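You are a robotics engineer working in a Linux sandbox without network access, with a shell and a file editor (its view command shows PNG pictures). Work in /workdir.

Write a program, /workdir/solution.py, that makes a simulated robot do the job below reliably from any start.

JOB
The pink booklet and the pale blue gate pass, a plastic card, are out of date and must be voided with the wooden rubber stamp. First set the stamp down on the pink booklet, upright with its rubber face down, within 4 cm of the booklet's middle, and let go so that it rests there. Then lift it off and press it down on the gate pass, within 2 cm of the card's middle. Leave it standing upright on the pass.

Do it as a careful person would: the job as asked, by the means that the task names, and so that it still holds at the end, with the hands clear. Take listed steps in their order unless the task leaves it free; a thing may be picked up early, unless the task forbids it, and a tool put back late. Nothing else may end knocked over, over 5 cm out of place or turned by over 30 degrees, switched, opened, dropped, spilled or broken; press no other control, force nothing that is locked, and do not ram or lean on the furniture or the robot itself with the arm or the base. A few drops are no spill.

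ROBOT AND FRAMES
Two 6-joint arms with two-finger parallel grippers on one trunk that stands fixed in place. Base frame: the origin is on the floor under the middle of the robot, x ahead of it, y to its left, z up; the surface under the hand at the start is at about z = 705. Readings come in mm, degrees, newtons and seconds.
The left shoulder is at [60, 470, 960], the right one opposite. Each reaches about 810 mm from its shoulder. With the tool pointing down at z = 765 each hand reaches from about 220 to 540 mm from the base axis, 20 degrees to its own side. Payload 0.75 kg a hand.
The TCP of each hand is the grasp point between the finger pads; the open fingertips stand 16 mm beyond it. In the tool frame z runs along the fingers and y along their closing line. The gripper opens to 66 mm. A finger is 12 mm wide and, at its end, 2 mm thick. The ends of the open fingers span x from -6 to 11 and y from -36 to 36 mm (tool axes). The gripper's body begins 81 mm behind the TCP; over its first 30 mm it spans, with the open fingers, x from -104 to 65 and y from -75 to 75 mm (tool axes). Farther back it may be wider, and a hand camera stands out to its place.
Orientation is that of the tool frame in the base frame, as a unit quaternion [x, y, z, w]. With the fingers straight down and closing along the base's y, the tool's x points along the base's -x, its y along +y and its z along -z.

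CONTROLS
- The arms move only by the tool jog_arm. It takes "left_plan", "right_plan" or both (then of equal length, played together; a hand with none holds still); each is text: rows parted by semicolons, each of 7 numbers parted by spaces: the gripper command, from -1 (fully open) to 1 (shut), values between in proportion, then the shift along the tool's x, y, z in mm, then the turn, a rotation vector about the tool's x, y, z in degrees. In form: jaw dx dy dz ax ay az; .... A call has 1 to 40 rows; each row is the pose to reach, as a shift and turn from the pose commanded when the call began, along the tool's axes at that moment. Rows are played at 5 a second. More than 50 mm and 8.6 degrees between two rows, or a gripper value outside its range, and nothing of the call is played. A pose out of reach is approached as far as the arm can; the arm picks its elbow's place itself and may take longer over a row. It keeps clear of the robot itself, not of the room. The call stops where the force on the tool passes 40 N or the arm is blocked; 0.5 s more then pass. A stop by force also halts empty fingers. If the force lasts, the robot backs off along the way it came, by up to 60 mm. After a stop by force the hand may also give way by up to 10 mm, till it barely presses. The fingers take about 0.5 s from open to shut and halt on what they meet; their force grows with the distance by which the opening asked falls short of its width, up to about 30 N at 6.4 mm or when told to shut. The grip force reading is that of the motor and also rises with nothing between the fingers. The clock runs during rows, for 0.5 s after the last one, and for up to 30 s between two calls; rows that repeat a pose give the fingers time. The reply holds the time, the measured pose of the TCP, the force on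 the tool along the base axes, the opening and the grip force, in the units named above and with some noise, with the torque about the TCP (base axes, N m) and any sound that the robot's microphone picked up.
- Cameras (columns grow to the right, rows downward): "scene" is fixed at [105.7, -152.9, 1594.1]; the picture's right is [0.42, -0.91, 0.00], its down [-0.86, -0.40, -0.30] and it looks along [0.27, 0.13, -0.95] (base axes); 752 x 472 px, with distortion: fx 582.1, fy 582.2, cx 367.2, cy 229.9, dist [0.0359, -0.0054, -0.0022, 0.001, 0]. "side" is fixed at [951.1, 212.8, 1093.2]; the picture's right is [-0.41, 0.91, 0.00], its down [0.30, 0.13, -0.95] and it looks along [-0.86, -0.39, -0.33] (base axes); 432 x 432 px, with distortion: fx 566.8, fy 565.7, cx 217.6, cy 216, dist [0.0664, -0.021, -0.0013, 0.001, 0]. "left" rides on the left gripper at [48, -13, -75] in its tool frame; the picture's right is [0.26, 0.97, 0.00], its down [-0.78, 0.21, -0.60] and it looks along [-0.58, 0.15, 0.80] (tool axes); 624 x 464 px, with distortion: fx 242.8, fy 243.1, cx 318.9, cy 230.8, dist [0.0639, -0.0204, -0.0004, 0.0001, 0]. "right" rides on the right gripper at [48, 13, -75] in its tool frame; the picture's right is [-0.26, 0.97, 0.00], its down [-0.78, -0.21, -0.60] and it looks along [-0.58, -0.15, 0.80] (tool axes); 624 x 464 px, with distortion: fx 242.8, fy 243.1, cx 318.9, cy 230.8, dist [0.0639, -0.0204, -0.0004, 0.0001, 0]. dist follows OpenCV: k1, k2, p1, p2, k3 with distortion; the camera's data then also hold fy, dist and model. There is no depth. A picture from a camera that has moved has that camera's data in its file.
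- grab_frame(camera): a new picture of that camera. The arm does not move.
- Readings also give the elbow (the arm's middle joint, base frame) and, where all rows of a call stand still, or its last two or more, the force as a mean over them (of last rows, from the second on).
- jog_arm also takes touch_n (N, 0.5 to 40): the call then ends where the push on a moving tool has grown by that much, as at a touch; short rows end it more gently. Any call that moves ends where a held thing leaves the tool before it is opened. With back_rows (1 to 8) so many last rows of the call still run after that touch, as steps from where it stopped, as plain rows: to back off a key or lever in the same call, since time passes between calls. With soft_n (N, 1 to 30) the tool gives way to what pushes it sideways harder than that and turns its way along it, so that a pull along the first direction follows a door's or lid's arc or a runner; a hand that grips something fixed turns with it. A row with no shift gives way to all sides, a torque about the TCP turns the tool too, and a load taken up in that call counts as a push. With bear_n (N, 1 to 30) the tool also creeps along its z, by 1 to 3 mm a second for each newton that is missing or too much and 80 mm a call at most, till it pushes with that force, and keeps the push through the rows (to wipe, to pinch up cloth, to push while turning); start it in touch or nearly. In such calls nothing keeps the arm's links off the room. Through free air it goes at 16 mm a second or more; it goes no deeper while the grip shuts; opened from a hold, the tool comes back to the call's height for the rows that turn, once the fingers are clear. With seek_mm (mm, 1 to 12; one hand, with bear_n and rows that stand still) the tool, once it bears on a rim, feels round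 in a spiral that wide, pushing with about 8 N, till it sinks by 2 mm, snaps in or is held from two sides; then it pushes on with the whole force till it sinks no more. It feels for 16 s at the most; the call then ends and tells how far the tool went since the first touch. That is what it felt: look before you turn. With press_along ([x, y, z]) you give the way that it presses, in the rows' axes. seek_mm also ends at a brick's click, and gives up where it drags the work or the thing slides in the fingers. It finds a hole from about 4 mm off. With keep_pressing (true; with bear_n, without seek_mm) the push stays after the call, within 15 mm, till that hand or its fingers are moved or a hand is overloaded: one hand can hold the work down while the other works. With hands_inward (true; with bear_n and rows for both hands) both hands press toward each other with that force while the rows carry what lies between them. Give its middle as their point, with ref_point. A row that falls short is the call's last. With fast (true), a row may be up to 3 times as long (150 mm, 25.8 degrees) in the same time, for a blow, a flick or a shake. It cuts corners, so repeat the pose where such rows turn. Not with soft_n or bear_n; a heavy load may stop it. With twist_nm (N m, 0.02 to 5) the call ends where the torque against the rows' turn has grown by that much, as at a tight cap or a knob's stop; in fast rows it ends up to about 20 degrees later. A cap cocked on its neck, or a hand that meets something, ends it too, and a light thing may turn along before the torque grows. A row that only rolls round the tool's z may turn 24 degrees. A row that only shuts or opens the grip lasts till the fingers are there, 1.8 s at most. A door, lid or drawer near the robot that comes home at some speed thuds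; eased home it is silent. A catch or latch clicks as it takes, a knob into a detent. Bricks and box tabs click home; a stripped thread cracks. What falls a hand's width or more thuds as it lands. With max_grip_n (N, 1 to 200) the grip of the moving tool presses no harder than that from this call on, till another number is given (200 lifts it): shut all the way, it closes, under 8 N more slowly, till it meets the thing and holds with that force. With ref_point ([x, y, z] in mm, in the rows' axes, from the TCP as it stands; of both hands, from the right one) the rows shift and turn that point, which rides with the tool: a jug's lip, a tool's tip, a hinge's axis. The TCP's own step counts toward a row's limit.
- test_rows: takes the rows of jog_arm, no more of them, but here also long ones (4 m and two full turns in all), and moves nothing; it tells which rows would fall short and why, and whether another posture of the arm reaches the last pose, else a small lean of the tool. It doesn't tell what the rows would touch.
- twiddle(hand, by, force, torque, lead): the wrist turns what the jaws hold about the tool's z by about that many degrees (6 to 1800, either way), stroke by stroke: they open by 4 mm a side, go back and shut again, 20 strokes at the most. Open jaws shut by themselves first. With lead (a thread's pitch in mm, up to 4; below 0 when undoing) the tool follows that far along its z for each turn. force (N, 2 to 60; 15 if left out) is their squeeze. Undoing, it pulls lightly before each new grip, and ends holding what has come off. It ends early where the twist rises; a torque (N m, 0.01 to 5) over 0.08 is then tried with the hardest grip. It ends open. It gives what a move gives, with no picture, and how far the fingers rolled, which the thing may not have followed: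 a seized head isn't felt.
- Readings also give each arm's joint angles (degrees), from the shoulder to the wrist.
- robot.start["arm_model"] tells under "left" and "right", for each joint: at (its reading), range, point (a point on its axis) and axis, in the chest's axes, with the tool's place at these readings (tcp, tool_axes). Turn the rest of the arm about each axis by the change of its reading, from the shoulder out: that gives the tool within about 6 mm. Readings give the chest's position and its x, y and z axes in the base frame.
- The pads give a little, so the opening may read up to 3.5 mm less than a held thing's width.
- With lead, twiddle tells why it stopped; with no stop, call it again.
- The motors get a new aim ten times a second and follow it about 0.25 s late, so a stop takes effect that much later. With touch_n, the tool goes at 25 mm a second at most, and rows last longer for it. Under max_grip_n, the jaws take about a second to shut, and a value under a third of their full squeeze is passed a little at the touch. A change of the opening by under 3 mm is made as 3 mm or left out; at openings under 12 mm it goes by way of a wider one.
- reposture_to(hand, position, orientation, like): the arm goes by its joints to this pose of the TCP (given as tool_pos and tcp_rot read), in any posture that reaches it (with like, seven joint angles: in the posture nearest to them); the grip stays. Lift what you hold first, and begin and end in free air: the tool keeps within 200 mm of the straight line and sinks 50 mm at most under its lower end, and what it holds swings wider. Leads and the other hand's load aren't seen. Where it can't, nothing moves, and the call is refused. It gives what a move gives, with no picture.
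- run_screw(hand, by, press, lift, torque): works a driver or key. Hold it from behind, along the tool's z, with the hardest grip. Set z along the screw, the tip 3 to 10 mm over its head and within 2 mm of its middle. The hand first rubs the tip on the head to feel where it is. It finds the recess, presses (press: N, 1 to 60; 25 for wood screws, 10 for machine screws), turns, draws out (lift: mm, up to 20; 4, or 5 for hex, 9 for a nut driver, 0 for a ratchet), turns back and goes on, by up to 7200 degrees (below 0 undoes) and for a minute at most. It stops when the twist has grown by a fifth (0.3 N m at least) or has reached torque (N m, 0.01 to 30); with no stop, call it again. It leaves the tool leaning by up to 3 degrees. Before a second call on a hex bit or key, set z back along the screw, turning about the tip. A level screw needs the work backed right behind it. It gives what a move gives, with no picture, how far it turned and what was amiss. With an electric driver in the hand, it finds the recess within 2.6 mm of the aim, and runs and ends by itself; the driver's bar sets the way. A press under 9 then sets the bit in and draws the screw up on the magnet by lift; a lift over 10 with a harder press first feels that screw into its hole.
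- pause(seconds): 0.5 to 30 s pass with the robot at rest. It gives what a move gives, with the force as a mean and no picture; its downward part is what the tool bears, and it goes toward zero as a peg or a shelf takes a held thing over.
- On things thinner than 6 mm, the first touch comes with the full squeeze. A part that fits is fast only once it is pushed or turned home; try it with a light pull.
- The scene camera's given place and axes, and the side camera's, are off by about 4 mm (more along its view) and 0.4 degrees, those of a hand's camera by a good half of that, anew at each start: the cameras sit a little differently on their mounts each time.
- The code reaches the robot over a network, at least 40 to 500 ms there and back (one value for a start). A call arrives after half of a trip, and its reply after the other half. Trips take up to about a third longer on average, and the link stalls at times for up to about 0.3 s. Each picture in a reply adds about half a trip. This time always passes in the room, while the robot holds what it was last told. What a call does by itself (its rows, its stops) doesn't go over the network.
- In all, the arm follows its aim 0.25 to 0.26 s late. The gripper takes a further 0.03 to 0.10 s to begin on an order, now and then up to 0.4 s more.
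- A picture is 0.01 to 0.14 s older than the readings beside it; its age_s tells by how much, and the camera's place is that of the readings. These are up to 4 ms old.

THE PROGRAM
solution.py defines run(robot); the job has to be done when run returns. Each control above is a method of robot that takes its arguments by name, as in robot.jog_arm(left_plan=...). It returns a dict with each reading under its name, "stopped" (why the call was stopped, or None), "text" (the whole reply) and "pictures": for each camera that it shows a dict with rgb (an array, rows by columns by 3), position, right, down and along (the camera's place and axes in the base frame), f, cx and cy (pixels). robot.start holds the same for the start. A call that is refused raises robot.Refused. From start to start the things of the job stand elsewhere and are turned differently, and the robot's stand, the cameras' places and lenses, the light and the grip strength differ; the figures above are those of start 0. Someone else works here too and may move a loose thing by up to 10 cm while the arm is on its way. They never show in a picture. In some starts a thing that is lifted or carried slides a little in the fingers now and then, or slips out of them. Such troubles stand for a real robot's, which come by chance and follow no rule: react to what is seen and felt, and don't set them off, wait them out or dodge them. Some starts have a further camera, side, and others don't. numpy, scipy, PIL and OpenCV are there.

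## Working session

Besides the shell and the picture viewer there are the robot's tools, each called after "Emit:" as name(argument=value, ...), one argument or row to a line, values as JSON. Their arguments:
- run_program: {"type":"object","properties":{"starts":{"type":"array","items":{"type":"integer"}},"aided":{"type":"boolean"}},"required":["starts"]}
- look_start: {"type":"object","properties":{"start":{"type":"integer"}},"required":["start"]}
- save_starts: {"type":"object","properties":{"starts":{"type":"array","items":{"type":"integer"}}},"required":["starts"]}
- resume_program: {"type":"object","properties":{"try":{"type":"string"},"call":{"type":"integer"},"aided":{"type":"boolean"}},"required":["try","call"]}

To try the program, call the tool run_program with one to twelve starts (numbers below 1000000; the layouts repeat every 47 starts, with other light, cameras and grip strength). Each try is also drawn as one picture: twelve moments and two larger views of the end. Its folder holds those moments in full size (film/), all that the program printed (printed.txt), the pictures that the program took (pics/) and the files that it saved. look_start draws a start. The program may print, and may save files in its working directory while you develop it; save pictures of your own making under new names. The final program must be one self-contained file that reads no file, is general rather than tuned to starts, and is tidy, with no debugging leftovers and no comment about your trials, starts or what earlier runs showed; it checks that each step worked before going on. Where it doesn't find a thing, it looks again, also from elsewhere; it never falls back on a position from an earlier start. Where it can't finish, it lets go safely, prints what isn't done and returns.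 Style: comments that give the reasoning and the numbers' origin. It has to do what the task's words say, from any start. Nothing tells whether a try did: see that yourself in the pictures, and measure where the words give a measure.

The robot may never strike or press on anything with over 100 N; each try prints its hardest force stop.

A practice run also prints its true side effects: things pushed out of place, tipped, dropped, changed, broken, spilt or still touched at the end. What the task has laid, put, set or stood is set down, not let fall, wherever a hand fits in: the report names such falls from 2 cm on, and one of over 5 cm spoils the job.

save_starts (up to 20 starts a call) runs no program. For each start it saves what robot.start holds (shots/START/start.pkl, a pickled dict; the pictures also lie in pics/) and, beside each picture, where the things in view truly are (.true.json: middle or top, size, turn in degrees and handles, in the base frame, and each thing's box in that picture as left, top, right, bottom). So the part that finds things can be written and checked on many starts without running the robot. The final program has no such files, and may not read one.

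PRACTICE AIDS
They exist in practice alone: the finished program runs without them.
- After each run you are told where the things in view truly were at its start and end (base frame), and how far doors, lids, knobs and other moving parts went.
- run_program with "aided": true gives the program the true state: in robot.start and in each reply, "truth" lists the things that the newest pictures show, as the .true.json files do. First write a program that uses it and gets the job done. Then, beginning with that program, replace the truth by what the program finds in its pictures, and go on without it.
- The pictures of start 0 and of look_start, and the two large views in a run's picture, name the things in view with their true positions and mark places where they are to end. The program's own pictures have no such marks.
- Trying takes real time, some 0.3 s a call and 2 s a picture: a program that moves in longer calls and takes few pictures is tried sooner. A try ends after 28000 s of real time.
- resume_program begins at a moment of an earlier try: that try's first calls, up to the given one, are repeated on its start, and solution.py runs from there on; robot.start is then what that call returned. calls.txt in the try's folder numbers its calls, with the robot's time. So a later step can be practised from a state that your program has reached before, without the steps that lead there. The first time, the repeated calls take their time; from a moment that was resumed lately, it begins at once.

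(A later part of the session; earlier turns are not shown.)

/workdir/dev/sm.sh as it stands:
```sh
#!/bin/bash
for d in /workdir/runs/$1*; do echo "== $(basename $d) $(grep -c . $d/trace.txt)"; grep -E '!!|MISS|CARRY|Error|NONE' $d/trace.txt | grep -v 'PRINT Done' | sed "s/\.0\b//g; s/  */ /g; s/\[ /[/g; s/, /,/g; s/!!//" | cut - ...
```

Emit:
run_program(
  starts=[11,15,26,33,35,1],
  aided=true,
)

```text
start 11: the program ran to its end; ended at 89 s after 67 calls; force stops 0; side effects: none; picture: runs/011_start11/film.png
truly, at the start (base frame, mm): rubber stamp middle [378.0, -139.0, 744.0], turned -90.0 degrees; pink booklet middle [438.0, 84.0, 756.0], turned -138.0 degrees; expired gate pass middle [400.0, -16.0, 706.0], turned 48.0 degrees; sketch book middle [468.0, 262.0, 883.0], turned -91.0 degrees; rural architecture book middle [474.0, 290.0, 860.0], turned -91.0 degrees; stove catalogue middle [478.0, 303.0, 858.0], turned -91.0 degrees; bin bag roll middle [332.0, 198.0, 738.0], turned -93.0 degrees; ironwork catalogue middle [481.0, 314.0, 855.0], turned -91.0 degrees; roof light catalogue middle [483.0, 326.0, 853.0], turned -91.0 degrees; stair catalogue middle [476.0, 338.0, 860.0], turned -91.0 degrees; magazine file middle [468.0, 303.0, 862.0], turned -91.0 degrees; casement catalogue middle [481.0, 346.0, 858.0], turned -91.0 degrees; filled bin bag middle [665.0, -165.0, 781.0]; drafting tape middle [580.0, -415.0, 714.0], turned -90.0 degrees; bin bag roll tail middle [295.0, 302.0, 710.0], its own corners [[256.0, 367.0, 705.0], [249.0, 247.0, 710.0], [334.0, 242.0, 708.0], [340.0, 362.0, 705.0]], 96% lying open; eraser middle [560.0, -485.0, 711.0], turned -20.0 degrees
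truly, at the end (base frame, mm): rubber stamp middle [402.0, -15.0, 745.0], turned -82.0 degrees; pink booklet middle [447.0, 99.0, 756.0], turned -137.0 degrees; expired gate pass middle [400.0, -16.0, 706.0], turned 48.0 degrees; bin bag roll middle [332.0, 198.0, 738.0], turned -93.0 degrees; filled bin bag middle [665.0, -165.0, 781.0]; stair catalogue middle [476.0, 338.0, 860.0], turned -91.0 degrees; casement catalogue middle [481.0, 346.0, 858.0], turned -91.0 degrees; sketch book middle [468.0, 262.0, 883.0], turned -91.0 degrees; roof light catalogue middle [483.0, 326.0, 853.0], turned -91.0 degrees; ironwork catalogue middle [481.0, 314.0, 855.0], turned -91.0 degrees; stove catalogue middle [478.0, 303.0, 858.0], turned -91.0 degrees; rural architecture book middle [474.0, 290.0, 860.0], turned -91.0 degrees; drafting machine beam middle [638.0, 109.0, 740.0], slid to -0.1 (shut -420.0, open 20.0); magazine file middle [468.0, 303.0, 862.0], turned -91.0 degrees; bin bag roll tail middle [295.0, 302.0, 710.0], its own corners [[256.0, 367.0, 705.0], [249.0, 247.0, 710.0], [334.0, 242.0, 708.0], [340.0, 362.0, 705.0]], 96% lying open; drafting tape middle [580.0, -415.0, 714.0], turned -90.0 degrees
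truly, parts that move: calculator clear key slides from 0 (shut) to 3 (open) mm: -0 at the start, -0 to -0 on the way, -0 at the end; calculator one key slides from 0 (shut) to 3 (open) mm: -0 at the start, -0 to -0 on the way, -0 at the end; calculator zero key slides from 0 (shut) to 3 (open) mm: -0 at the start, -0 to -0 on the way, -0 at the end; folded drafting arm protractor head turns from -45 (shut) to 45 (open) degrees: -0 at the start, -0 to -0 on the way, -0 at the end; drafting machine beam slides from -420 (shut) to 20 (open) mm: 0 at the start, -0.1 to 0 on the way, -0.1 at the end
Done.

start 15: the program ran to its end; ended at 122 s after 73 calls; force stops 0; side effects: none; picture: runs/011_start15/film.png
truly, at the start (base frame, mm): rubber stamp middle [346.0, -19.0, 744.0], turned -90.0 degrees; pink booklet middle [488.0, 84.0, 756.0], turned -138.0 degrees; expired gate pass middle [407.0, -183.0, 706.0], turned 20.0 degrees; sketch book middle [518.0, 262.0, 883.0], turned -91.0 degrees; bin bag roll middle [382.0, 198.0, 738.0], turned -93.0 degrees; rural architecture book middle [524.0, 290.0, 860.0], turned -91.0 degrees; stove catalogue middle [528.0, 303.0, 858.0], turned -91.0 degrees; ironwork catalogue middle [531.0, 314.0, 855.0], turned -91.0 degrees; roof light catalogue middle [533.0, 326.0, 853.0], turned -91.0 degrees; stair catalogue middle [526.0, 338.0, 860.0], turned -91.0 degrees; magazine file middle [518.0, 303.0, 862.0], turned -91.0 degrees; casement catalogue middle [531.0, 346.0, 858.0], turned -91.0 degrees; bin bag roll tail middle [345.0, 302.0, 710.0], its own corners [[306.0, 367.0, 705.0], [299.0, 247.0, 710.0], [384.0, 242.0, 708.0], [390.0, 362.0, 705.0]], 96% lying open
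truly, at the end (base frame, mm): rubber stamp middle [406.0, -183.0, 745.0], turned -106.0 degrees; pink booklet middle [488.0, 85.0, 756.0], turned -138.0 degrees; expired gate pass middle [407.0, -183.0, 706.0], turned 20.0 degrees; stair catalogue middle [526.0, 338.0, 860.0], turned -91.0 degrees; casement catalogue middle [531.0, 346.0, 858.0], turned -91.0 degrees; sketch book middle [518.0, 262.0, 883.0], turned -91.0 degrees; roof light catalogue middle [533.0, 326.0, 853.0], turned -91.0 degrees; ironwork catalogue middle [531.0, 314.0, 855.0], turned -91.0 degrees; stove catalogue middle [528.0, 303.0, 858.0], turned -91.0 degrees; rural architecture book middle [524.0, 290.0, 860.0], turned -91.0 degrees; drafting tape middle [630.0, -415.0, 714.0], turned -90.0 degrees; filled bin bag middle [715.0, -165.0, 781.0]; magazine file middle [518.0, 303.0, 862.0], turned -91.0 degrees; bin bag roll middle [382.0, 198.0, 738.0], turned -93.0 degrees
truly, parts that move: calculator four key slides from 0 (shut) to 3 (open) mm: -0 at the start, -0 to -0 on the way, -0 at the end; calculator five key slides from 0 (shut) to 3 (open) mm: -0 at the start, -0 to -0 on the way, -0 at the end; calculator seven key slides from 0 (shut) to 3 (open) mm: -0 at the start, -0 to -0 on the way, -0 at the end; drafting machine beam slides from -420 (shut) to 20 (open) mm: 0 at the start, -0.1 to 0 on the way, -0 at the end; drawing lamp upper arm turns from -5 (shut) to 35 (open) degrees: -0 at the start, -0 to -0 on the way, -0 at the end
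Trying again: the right arm fell short.
Done.

start 26: the program ran to its end; ended at 95 s after 69 calls; force stops 0; side effects: none; picture: runs/011_start26/film.png
truly, at the start (base frame, mm): rubber stamp middle [262.0, -60.0, 744.0], turned -90.0 degrees; pink booklet middle [438.0, 84.0, 756.0], turned -138.0 degrees; expired gate pass middle [412.0, -76.0, 706.0], turned -42.0 degrees; sketch book middle [468.0, 262.0, 883.0], turned -91.0 degrees; rural architecture book middle [474.0, 290.0, 860.0], turned -91.0 degrees; stove catalogue middle [478.0, 303.0, 858.0], turned -91.0 degrees; ironwork catalogue middle [481.0, 314.0, 855.0], turned -91.0 degrees; roof light catalogue middle [483.0, 326.0, 853.0], turned -91.0 degrees; stair catalogue middle [476.0, 338.0, 860.0], turned -91.0 degrees; magazine file middle [468.0, 303.0, 862.0], turned -91.0 degrees; bin bag roll middle [332.0, 198.0, 738.0], turned -93.0 degrees; casement catalogue middle [481.0, 346.0, 858.0], turned -91.0 degrees; bin bag roll tail middle [295.0, 302.0, 710.0], its own corners [[256.0, 367.0, 705.0], [249.0, 247.0, 710.0], [334.0, 242.0, 708.0], [340.0, 362.0, 705.0]], 96% lying open; filled bin bag middle [665.0, -165.0, 781.0]; drafting machine beam middle [638.0, 108.0, 740.0], slid to 0.0 (shut -420.0, open 20.0); drafting tape middle [580.0, -415.0, 714.0], turned -90.0 degrees
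truly, at the end (base frame, mm): rubber stamp middle [416.0, -76.0, 745.0], turned -135.0 degrees; pink booklet middle [440.0, 88.0, 756.0], turned -138.0 degrees; expired gate pass middle [412.0, -76.0, 706.0], turned -42.0 degrees; filled bin bag middle [665.0, -165.0, 781.0]; stair catalogue middle [476.0, 338.0, 860.0], turned -91.0 degrees; casement catalogue middle [481.0, 346.0, 858.0], turned -91.0 degrees; sketch book middle [468.0, 262.0, 883.0], turned -91.0 degrees; roof light catalogue middle [483.0, 326.0, 853.0], turned -91.0 degrees; ironwork catalogue middle [481.0, 314.0, 855.0], turned -91.0 degrees; stove catalogue middle [478.0, 303.0, 858.0], turned -91.0 degrees; bin bag roll middle [332.0, 198.0, 738.0], turned -93.0 degrees; rural architecture book middle [474.0, 290.0, 860.0], turned -91.0 degrees; drafting machine beam middle [638.0, 108.0, 740.0], slid to -0.0 (shut -420.0, open 20.0); drafting tape middle [580.0, -415.0, 714.0], turned -90.0 degrees; magazine file middle [468.0, 303.0, 862.0], turned -91.0 degrees; eraser middle [560.0, -485.0, 711.0], turned -20.0 degrees
truly, parts that move: drafting machine beam slides from -420 (shut) to 20 (open) mm: 0 at the start, -0.1 to 0 on the way, -0 at the end; folded drafting arm protractor head turns from -45 (shut) to 45 (open) degrees: -0 at the start, -0 to -0 on the way, -0 at the end; calculator clear key slides from 0 (shut) to 3 (open) mm: -0 at the start, -0 to -0 on the way, -0 at the end; calculator one key slides from 0 (shut) to 3 (open) mm: -0 at the start, -0 to -0 on the way, -0 at the end; calculator zero key slides from 0 (shut) to 3 (open) mm: -0 at the start, -0 to -0 on the way, -0 at the end; calculator two key slides from 0 (shut) to 3 (open) mm: -0 at the start, -0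 to -0 on the way, -0 at the end
Done.

start 33: the program ran to its end; ended at 116 s after 92 calls; force stops 0; side effects: none; picture: runs/011_start33/film.png
truly, at the start (base frame, mm): rubber stamp middle [359.0, -141.0, 744.0], turned -90.0 degrees; pink booklet middle [388.0, 34.0, 756.0], turned -138.0 degrees; expired gate pass middle [311.0, -237.0, 706.0], turned -42.0 degrees; sketch book middle [418.0, 213.0, 883.0], turned -91.0 degrees; garden catalogue middle [425.0, 226.0, 868.0], turned -91.0 degrees; rural architecture book middle [424.0, 240.0, 860.0], turned -91.0 degrees; stove catalogue middle [428.0, 253.0, 858.0], turned -91.0 degrees; bin bag roll middle [282.0, 148.0, 738.0], turned -93.0 degrees; ironwork catalogue middle [431.0, 264.0, 855.0], turned -91.0 degrees; magazine file middle [418.0, 253.0, 862.0], turned -91.0 degrees; roof light catalogue middle [433.0, 276.0, 853.0], turned -91.0 degrees; stair catalogue middle [426.0, 288.0, 860.0], turned -91.0 degrees; casement catalogue middle [431.0, 296.0, 858.0], turned -91.0 degrees; filled bin bag middle [615.0, -215.0, 781.0]; drafting machine beam middle [588.0, 59.0, 740.0], slid to 0.0 (shut -420.0, open 20.0); bin bag roll tail middle [245.0, 252.0, 710.0], its own corners [[205.0, 317.0, 705.0], [199.0, 197.0, 710.0], [284.0, 192.0, 708.0], [290.0, 312.0, 705.0]], 96% lying open
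truly, at the end (base frame, mm): rubber stamp middle [306.0, -237.0, 745.0], turned -46.0 degrees; pink booklet middle [388.0, 33.0, 756.0], turned -138.0 degrees; expired gate pass middle [312.0, -237.0, 706.0], turned -42.0 degrees; casement catalogue middle [431.0, 296.0, 858.0], turned -91.0 degrees; stair catalogue middle [426.0, 288.0, 860.0], turned -91.0 degrees; filled bin bag middle [615.0, -215.0, 781.0]; roof light catalogue middle [433.0, 276.0, 853.0], turned -91.0 degrees; ironwork catalogue middle [431.0, 264.0, 855.0], turned -91.0 degrees; stove catalogue middle [428.0, 253.0, 858.0], turned -91.0 degrees; sketch book middle [418.0, 213.0, 883.0], turned -91.0 degrees; rural architecture book middle [424.0, 240.0, 860.0], turned -91.0 degrees; garden catalogue middle [425.0, 226.0, 868.0], turned -91.0 degrees; magazine file middle [418.0, 253.0, 862.0], turned -91.0 degrees; folded drafting arm protractor head middle [432.0, 565.0, 766.0], turned to -0.0 degrees (shut -45.0, open 45.0)
truly, parts that move: drafting machine beam slides from -420 (shut) to 20 (open) mm: 0 at the start, 0 to 0.3 on the way, 0.3 at the end; folded drafting arm protractor head turns from -45 (shut) to 45 (open) degrees: -0 at the start, -0 to -0 on the way, -0 at the end; calculator zero key slides from 0 (shut) to 3 (open) mm: -0 at the start, -0 to -0 on the way, -0 at the end
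Done.

start 35: the program ran to its end; ended at 94 s after 70 calls; force stops 0; side effects: none; picture: runs/011_start35/film.png
truly, at the start (base frame, mm): rubber stamp middle [326.0, 1.0, 744.0], turned -90.0 degrees; pink booklet middle [488.0, 134.0, 756.0], turned -138.0 degrees; expired gate pass middle [505.0, -51.0, 706.0], turned 120.0 degrees; sketch book middle [518.0, 313.0, 883.0], turned -91.0 degrees; bin bag roll middle [382.0, 248.0, 738.0], turned -93.0 degrees; rural architecture book middle [524.0, 340.0, 860.0], turned -91.0 degrees; stove catalogue middle [528.0, 353.0, 858.0], turned -91.0 degrees; ironwork catalogue middle [531.0, 364.0, 855.0], turned -91.0 degrees; roof light catalogue middle [533.0, 376.0, 853.0], turned -91.0 degrees; stair catalogue middle [526.0, 388.0, 860.0], turned -91.0 degrees; magazine file middle [518.0, 353.0, 862.0], turned -91.0 degrees; casement catalogue middle [531.0, 396.0, 858.0], turned -91.0 degrees; bin bag roll tail middle [345.0, 352.0, 710.0], its own corners [[305.0, 417.0, 705.0], [299.0, 297.0, 710.0], [384.0, 292.0, 708.0], [390.0, 412.0, 705.0]], 96% lying open; filled bin bag middle [715.0, -115.0, 781.0]; drafting tape middle [630.0, -365.0, 714.0], turned -90.0 degrees; eraser middle [610.0, -435.0, 711.0], turned -20.0 degrees
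truly, at the end (base frame, mm): rubber stamp middle [506.0, -50.0, 745.0], turned -111.0 degrees; pink booklet middle [489.0, 135.0, 756.0], turned -138.0 degrees; expired gate pass middle [505.0, -51.0, 706.0], turned 120.0 degrees; filled bin bag middle [715.0, -115.0, 781.0]; stair catalogue middle [526.0, 388.0, 860.0], turned -91.0 degrees; sketch book middle [518.0, 313.0, 883.0], turned -91.0 degrees; casement catalogue middle [531.0, 396.0, 858.0], turned -91.0 degrees; drafting tape middle [630.0, -365.0, 714.0], turned -90.0 degrees; rural architecture book middle [524.0, 340.0, 860.0], turned -91.0 degrees; stove catalogue middle [528.0, 353.0, 858.0], turned -91.0 degrees; ironwork catalogue middle [531.0, 364.0, 855.0], turned -91.0 degrees; roof light catalogue middle [533.0, 376.0, 853.0], turned -91.0 degrees; drafting machine beam middle [688.0, 159.0, 740.0], slid to 0.0 (shut -420.0, open 20.0); bin bag roll middle [382.0, 248.0, 738.0], turned -93.0 degrees; magazine file middle [518.0, 353.0, 862.0], turned -91.0 degrees; eraser middle [610.0, -435.0, 711.0], turned -20.0 degrees
truly, parts that move: calculator clear key slides from 0 (shut) to 3 (open) mm: -0 at the start, -0 to -0 on the way, -0 at the end; calculator one key slides from 0 (shut) to 3 (open) mm: -0 at the start, -0 to -0 on the way, -0 at the end; calculator zero key slides from 0 (shut) to 3 (open) mm: -0 at the start, -0 to -0 on the way, -0 at the end; calculator two key slides from 0 (shut) to 3 (open) mm: -0 at the start, -0 to -0 on the way, -0 at the end; calculator four key slides from 0 (shut) to 3 (open) mm: -0 at the start, -0 to -0 on the way, -0 at the end; calculator equals key slides from 0 (shut) to 3 (open) mm: -0 at the start, -0 to -0 on the way, -0 at the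 end; drafting machine beam slides from -420 (shut) to 20 (open) mm: 0 at the start, 0 to 0 on the way, 0 at the end; drawing lamp upper arm turns from -5 (shut) to 35 (open) degrees: -0 at the start, -0 to -0 on the way, -0 at the end
Done.

start 1: the program ran to its end; ended at 109 s after 68 calls; force stops 0; side effects: none; picture: runs/011_start1/film.png
truly, at the start (base frame, mm): rubber stamp middle [277.0, -47.0, 744.0], turned -90.0 degrees; pink booklet middle [438.0, 84.0, 756.0], turned -138.0 degrees; expired gate pass middle [453.0, -148.0, 706.0], turned -21.0 degrees; sketch book middle [468.0, 262.0, 883.0], turned -91.0 degrees; rural architecture book middle [474.0, 290.0, 860.0], turned -91.0 degrees; stove catalogue middle [478.0, 303.0, 858.0], turned -91.0 degrees; ironwork catalogue middle [481.0, 314.0, 855.0], turned -91.0 degrees; bin bag roll middle [332.0, 198.0, 738.0], turned -93.0 degrees; roof light catalogue middle [483.0, 326.0, 853.0], turned -91.0 degrees; stair catalogue middle [476.0, 338.0, 860.0], turned -91.0 degrees; casement catalogue middle [481.0, 346.0, 858.0], turned -91.0 degrees; magazine file middle [468.0, 303.0, 862.0], turned -91.0 degrees; bin bag roll tail middle [295.0, 302.0, 710.0], its own corners [[256.0, 367.0, 705.0], [249.0, 247.0, 710.0], [334.0, 242.0, 708.0], [340.0, 362.0, 705.0]], 96% lying open; filled bin bag middle [665.0, -165.0, 781.0]; drafting tape middle [580.0, -415.0, 714.0], turned -90.0 degrees; drafting machine beam middle [638.0, 108.0, 740.0], slid to 0.0 (shut -420.0, open 20.0)
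truly, at the end (base frame, mm): rubber stamp middle [448.0, -154.0, 745.0], turned -136.0 degrees; pink booklet middle [439.0, 90.0, 756.0], turned -138.0 degrees; expired gate pass middle [453.0, -147.0, 706.0], turned -23.0 degrees; filled bin bag middle [665.0, -165.0, 781.0]; drafting tape middle [580.0, -415.0, 714.0], turned -90.0 degrees; stair catalogue middle [476.0, 338.0, 860.0], turned -91.0 degrees; casement catalogue middle [481.0, 346.0, 858.0], turned -91.0 degrees; sketch book middle [468.0, 262.0, 883.0], turned -91.0 degrees; roof light catalogue middle [483.0, 326.0, 853.0], turned -91.0 degrees; ironwork catalogue middle [481.0, 314.0, 855.0], turned -91.0 degrees; stove catalogue middle [478.0, 303.0, 858.0], turned -91.0 degrees; rural architecture book middle [474.0, 290.0, 860.0], turned -91.0 degrees; eraser middle [560.0, -485.0, 711.0], turned -20.0 degrees; magazine file middle [468.0, 303.0, 862.0], turned -91.0 degrees; drafting machine beam middle [638.0, 109.0, 740.0], slid to -0.1 (shut -420.0, open 20.0); bin bag roll middle [332.0, 198.0, 738.0], turned -93.0 degrees
truly, parts that move: drafting machine beam slides from -420 (shut) to 20 (open) mm: 0 at the start, -0.2 to 0 on the way, -0.1 at the end; folded drafting arm protractor head turns from -45 (shut) to 45 (open) degrees: -0 at the start, -0 to -0 on the way, -0 at the end; calculator clear key slides from 0 (shut) to 3 (open) mm: -0 at the start, -0 to -0 on the way, -0 at the end; calculator one key slides from 0 (shut) to 3 (open) mm: -0 at the start, -0 to -0 on the way, -0 at the end; calculator zero key slides from 0 (shut) to 3 (open) mm: -0 at the start, -0 to -0 on the way, -0 at the end
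Done.
```

```bash
cd /workdir/dev; ./sm.sh 011
```

```text
== 011_start1 93
CARRY offset [-3 10 1]; see#10 NONE; see#12 NONE; MOVED B [438,84,756] [439,90,756] -138.00 -138.00 0;MISS booklet 24.40 true [-9 17 1] tilt 0;CARRY offset [-4 6 5]; HOLD [-1 1 1] piv [-1 7 0] gap 28.60; HOLD [-1 1 0] piv [0 6 -1] gap 28.10; HOLD [-1 1 1] piv [1 6 -2] gap 28.10; HOLD [-1 1 4] piv [0 8 -1] gap 28.10; HOLD [-1 1 1] piv [1 6 -2] gap 28.10; HOLD [-1 1 1] piv [1 6 -3] gap 28.10;MISS gate pass 7.56 true [-5 -7 0] tilt 0;
== 011_start11 87
CARRY offset [0 0 2];MISS booklet 21.46 true [-9 18 1] tilt 0;CARRY offset [1 4 4]; MOVED B [439,83,756] [442,91,756] -138.00 -137.00 0; MOVED B [442,91,757] [447,98,759] -137.00 -137.00 6;MISS gate pass 2.75 true [2 1 0] tilt 0;
== 011_start15 93
 jog t10 [453 -383 920] F [15 5 -4] g 65.90 0 j [9 2 -1]  right hand out of reach,approached as far as the arm can: row 14 (row 14: the arm can't take;PRINT Trying again: the right arm fell short.;CARRY offset [-21 10 2]; see#11 NONE; see#13 NONE;MISS booklet 30.10 true [-19 21 1] tilt 0;CARRY offset [-15 5 1];MISS gate pass 0.83 true [-1 0 0] tilt 0;
== 011_start26 87
CARRY offset [-8 9 -5];MISS booklet 21.96 true [-14 15 1] tilt 0;CARRY offset [-6 8 -3];MISS gate pass 4.77 true [4 0 0] tilt 0;
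== 011_start33 116
CARRY offset [-6 16 0];MISS booklet 17.38 true [-11 17 1] tilt 0;CARRY offset [-2 15 -2];MISS gate pass 13.06 true [-12 3 0] tilt 0;CARRY offset [-6 15 1];MISS gate pass 5.37 true [-6 0 0] tilt 0;
== 011_start35 88
CARRY offset [-9 -1 -1]; see#12 NONE;MISS booklet 24.17 true [-10 19 1] tilt 0;CARRY offset [-10 -1 -1];MISS gate pass 2.20 true [1 1 0] tilt 0;
```

```bash
cd /workdir; ls; ls dev; wc -l dev/p*.py; cat dev/mk.sh; cat dev/p1_geom.py dev/p2_view.py
```

```text
dev
pics
runs
shots
solution.py
start0
aided1.py
aided2.py
camfit.py
dbg.py
kin.py
km.py
logs.py
m1.png
m2.png
mk.sh
mont.py
motion.py
p1_geom.py
p2_view.py
p3_stamp.py
p4_arm.py
p5_job.py
probe.py
rect.py
sh.py
sm.sh
t3.py
t4.py
tex.npz
tr.sh
truth.py
tune2.py
tv.py
vis0.py
vis1.py
vis2.py
vis3.py
   61 dev/p1_geom.py
  158 dev/p2_view.py
  188 dev/p3_stamp.py
  136 dev/p4_arm.py
  300 dev/p5_job.py
   22 dev/probe.py
  865 total
#!/bin/bash
cd /workdir/dev; cat p1_geom.py p2_view.py p3_stamp.py p4_arm.py p5_job.py > ../solution.py
[ "$1" = final ] || cat dbg.py >> ../solution.py
python3 -c "exec(open('/workdir/solution.py').read())" && wc -l ../solution.py
"""Void the booklet and the gate pass with the rubber stamp.

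The right hand holds the stamp by its knob, with the fingers leaning well forward: that
reaches the booklet, and leaves the stamp in sight of the camera overhead. The hand truly
stands some way off its readings, so every step is steered by sight: the grasp by the hand's
own camera, the setting down by the scene camera, which sees stamp and paper together.
Lengths are in mm, angles in degrees, forces in N.
"""
import copy
from collections import namedtuple

import cv2
import numpy as np
from scipy.spatial.transform import Rotation

UP = np.array([0.0, 0.0, 1.0])
TABLE_Z = 705.0
BEAM_Z = TABLE_Z + 50      # top of the drafting machine's beam, which carries the booklet
BEAM_HALF_WIDTH = 34.0
REGION = np.array([225.0, -480.0]), np.array([660.0, 300.0])   # the table within the arm's reach


def norm(vector):
    return float(np.linalg.norm(vector))


def heading(azimuth):
    return np.array([np.cos(np.radians(azimuth)), np.sin(np.radians(azimuth)), 0.0])


def azimuth_of(vector):
    return float(np.degrees(np.arctan2(vector[1], vector[0])))


def turn(vector):
    """Matrix of a rotation vector."""
    return cv2.Rodrigues(np.radians(np.asarray(vector, float)))[0]


def turn_between(a, b):
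    """Rotation vector that takes the axes a to the axes b."""
    return Rotation.from_matrix(b @ a.T).as_rotvec(degrees=True)


def angle_between(a, b):
    return float(np.degrees(np.arccos(np.clip(a @ b, -1, 1))))


def tipping(a, b):
    """Rotation vector that takes the direction a to the direction b the shortest way."""
    axis = np.cross(a, b)
    return axis / (norm(axis) + 1e-9) * angle_between(a, b)


def attitude(azimuth, lean):
    """Tool axes with the fingers leaning from straight down toward azimuth, closing level."""
    z = heading(azimuth) * np.sin(np.radians(lean)) - UP * np.cos(np.radians(lean))
    y = np.cross(UP, heading(azimuth))
    return np.column_stack([np.cross(y, z), y, z])


# ---------------------------------------------------------------- pictures

def sample(image, pixels):
    return cv2.remap(image, pixels.astype(np.float32), None, cv2.INTER_LINEAR)


def ramp(values, zero, one):
    return np.clip((values - zero) / (one - zero), 0, 1)


def correlate(image, pattern):
    return cv2.matchTemplate(np.float32(image), np.float32(pattern), cv2.TM_CCORR)


def peak(score):
    """The highest value of a map and its (column, row)."""
    _, top, _, at = cv2.minMaxLoc(score)
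    return top, np.array(at)


class View:
    """One picture with its camera, and colour maps that do not depend on the light."""

    def __init__(self, picture):
        self.lens = picture
        self.rgb = picture["rgb"].astype(np.float32)
        self.origin = np.array(picture["position"], float)
        self.axes = Rotation.from_matrix([picture["right"], picture["down"], picture["along"]]).as_matrix()
        # Ratios of the colours stay the same in shadow; the white table gives the camera's cast.
        log = np.log(cv2.GaussianBlur(self.rgb, (0, 0), 0.7) + 8)
        red, yellow, value = log[..., 0] - log[..., 1], log[..., 1] - log[..., 2], self.rgb.max(axis=2)
        self.light = log.mean(axis=2)
        white = (np.abs(red) < 0.15) & (np.abs(yellow - 0.1) < 0.3) & (self.light > 4.6) & (value < 250)
        self.red, self.yellow = (c - (np.median(c[white]) if white.any() else 0) for c in (red, yellow))
        # The stamp's wood has yellow 0.2 to 0.6 and red 0.15 to 0.45; orange print is far redder.
        self.wood = ramp(self.yellow, 0.08, 0.2) * ramp(self.red, 0.05, 0.13) * np.maximum(ramp(self.red, 0.7, 0.5), 0.3)
        # The arms are near black: what they cover is unknown. Specks of that tone are print.
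        black = np.uint8((value < 0.38 * np.percentile(value, 85)) & (self.wood < 0.3))
        black = cv2.morphologyEx(black, cv2.MORPH_OPEN, np.ones((5, 5), np.uint8))
        self.clear = 1 - np.float32(cv2.dilate(black, np.ones((3, 3), np.uint8)))

    def project(self, points):
        q = (points - self.origin) @ self.axes.T
        x, y = (np.clip(q[..., i] / np.maximum(q[..., 2], 1.0), -1.9, 1.9) for i in (0, 1))
        k1, k2, p1, p2 = self.lens["dist"][:4]
        r2 = np.minimum(x * x + y * y, 3.0)    # the lens formula folds back beyond the picture
        radial = 1 + k1 * r2 + k2 * r2 * r2
        u = x * radial + 2 * p1 * x * y + p2 * (r2 + 2 * x * x)
        v = y * radial + 2 * p2 * x * y + p1 * (r2 + 2 * y * y)
        return np.stack([self.lens["f"] * u + self.lens["cx"], self.lens["fy"] * v + self.lens["cy"]], axis=-1)

    def hiding(self, parts):
        """The same view with these convex bodies counted as out of sight."""
        view = copy.copy(self)
        view.clear = self.clear.copy()
        for part in parts:
            hull = cv2.convexHull(np.int32(np.round(self.project(part))))
            cv2.polylines(cv2.fillConvexPoly(view.clear, hull, 0), [hull], True, 0, 5)
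        return view

    def from_above(self, maps, low, high, z, cell):
        """Maps laid onto the level z, x along the columns from low to high; each cell is a mean of four."""
        counts = np.ceil((high - low) / cell).astype(int) + 1
        x, y = np.meshgrid(*(start + (np.arange(2 * n) - 0.5) * cell / 2 for start, n in zip(low, counts)))
        pixels = self.project(np.dstack([x, y, np.full_like(x, z)]))
        return [cv2.resize(sample(m, pixels), tuple(counts), interpolation=cv2.INTER_AREA) for m in maps]


# ---------------------------------------------------------------- booklet, pass and beam

def rectangle(x0, x1, y0, y1):
    return [(x0, y0), (x1, y0), (x1, y1), (x0, y1)]


def contrast(rgb, valid):
    """Local contrast in lightness and colour, levelled so that faint print counts like a hard shadow."""
    log = np.log(rgb + 12)
    tone = np.dstack([0.6 * log.mean(axis=2), log[..., 0] - log[..., 1], log[..., 1] - log[..., 2]])
    valid = np.float32(valid)[..., None]
    fine, wide = (cv2.GaussianBlur(tone * valid, (0, 0), s) / (cv2.GaussianBlur(valid, (0, 0), s)[..., None] + 1e-4)
                  for s in (0.7, 4.0))
    band = (fine - wide) * valid
    return band / np.sqrt((band ** 2).sum(axis=2, keepdims=True) + 0.05 ** 2)


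Sighting = namedtuple("Sighting", "score pos yaw in_sight")


class Print:
    """A flat printed thing, found by matching a drawing of it to the view from above."""

    def __init__(self, name, half, cell, paper, patches):
        self.name, self.half, self.cell = name, np.array(half, float), cell
        self.patches = [(paper, rectangle(-half[0], half[0], -half[1], half[1]))] + patches
        self.radius = int(norm(half) / cell) + 4

    def drawing(self, yaw):
        size, fine = 2 * self.radius + 1, 4

        def paint(canvas, polygon, colour):
            cells = np.array(polygon) @ turn(UP * yaw)[:2, :2].T / self.cell + self.radius + 0.5
            return cv2.fillPoly(canvas, [np.int32(np.round(cells * fine - 0.5))], colour)

        rgb = np.full((size * fine, size * fine, 3), (190, 190, 177), np.float32)   # the table
        for colour, polygon in self.patches:
            paint(rgb, polygon, colour)
        hx, hy = self.half + 2.5 * self.cell    # a rim of table, so that the outline counts
        mask = paint(np.zeros(rgb.shape[:2], np.float32), rectangle(-hx, hx, -hy, hy), 1)
        rgb, mask = (cv2.resize(a, (size, size), interpolation=cv2.INTER_AREA) for a in (rgb, mask))
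        return contrast(rgb, np.ones_like(mask)) * mask[..., None], mask

    def match(self, view, low, high, z, yaws):
        pad = self.radius * self.cell
        rgb, clear, wood = view.from_above((view.rgb, view.clear, view.wood), low - pad, high + pad, z, self.cell)
        clear = clear > 0.99
        image, found = contrast(rgb, clear), []
        for yaw in yaws:
            pattern, mask = self.drawing(yaw)
            own = (pattern ** 2).sum(axis=2)
            # Normalised correlation over the part in sight; the constant terms mark down blank or hidden places.
            in_sight = correlate(clear, own) / own.sum()
            power = (correlate((image ** 2).sum(axis=2), mask) + 0.05 * own.sum()) * (0.75 * in_sight + 0.25) * own.sum()
            not_wood = ramp(correlate(clear * wood, mask) / (correlate(clear, mask) + 1), 0.6, 0.3)
            score, at = peak(not_wood * correlate(image, pattern) / np.sqrt(power))
            found.append(Sighting(score, np.r_[low + at * self.cell, z], yaw, in_sight[at[1], at[0]]))
        return max(found, key=lambda sighting: sighting.score)

    def find_near(self, view, guess, span):
        yaws = guess.yaw + np.arange(-6, 7, 3)
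        return self.match(view, guess.pos[:2] - span, guess.pos[:2] + span, guess.pos[2], yaws)

    def find(self, view, z, region=REGION):
        return self.find_near(view, self.match(view, *region, z, range(0, 360, 10)), 3 * self.cell)

    def distance(self, sighting, point):
        """How far a point lies outside the outline, seen from above."""
        local = (turn(UP * sighting.yaw).T @ (point - sighting.pos))[:2]
        return norm(np.maximum(np.abs(local) - self.half, 0))


# Sizes and print as measured on the things: the booklet's orange band; the pass's dark title and red "expired".
BOOKLET = Print("booklet", (95, 47.5), 3.0, (235, 195, 195),
                [((235, 98, 54), [(5, 47.5), (32, 47.5), (57.5, -47.5), (23.5, -47.5)])])
PASS = Print("gate pass", (43, 27), 2.0, (186, 198, 197),
             [((98, 112, 121), rectangle(a, b, 11.5, 18)) for a, b in ((-35, -16), (-13, 10), (12.5, 35))]
             + [((158, 121, 116), rectangle(-35.5, 7.5, -12, -4))])


def find_beam(view, booklet):
    """The y of the middle of the beam, which runs along x: a bright strip between dark sides."""
    low, high = booklet.pos[:2] + (-160, -90), booklet.pos[:2] + (160, 90)
    light, clear = view.from_above((view.light, np.ones_like(view.light)), low, high, BEAM_Z, 1.0)
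    rise = (np.clip(light[4:] - light[:-4], -0.3, 0.3) * (np.minimum(clear[4:], clear[:-4]) > 0.99)).mean(axis=1)
    width = int(2 * BEAM_HALF_WIDTH)
    strip = np.minimum(rise[:-width], -rise[width:])
    return low[1] + strip.argmax() + 2 + BEAM_HALF_WIDTH, strip.max()
```

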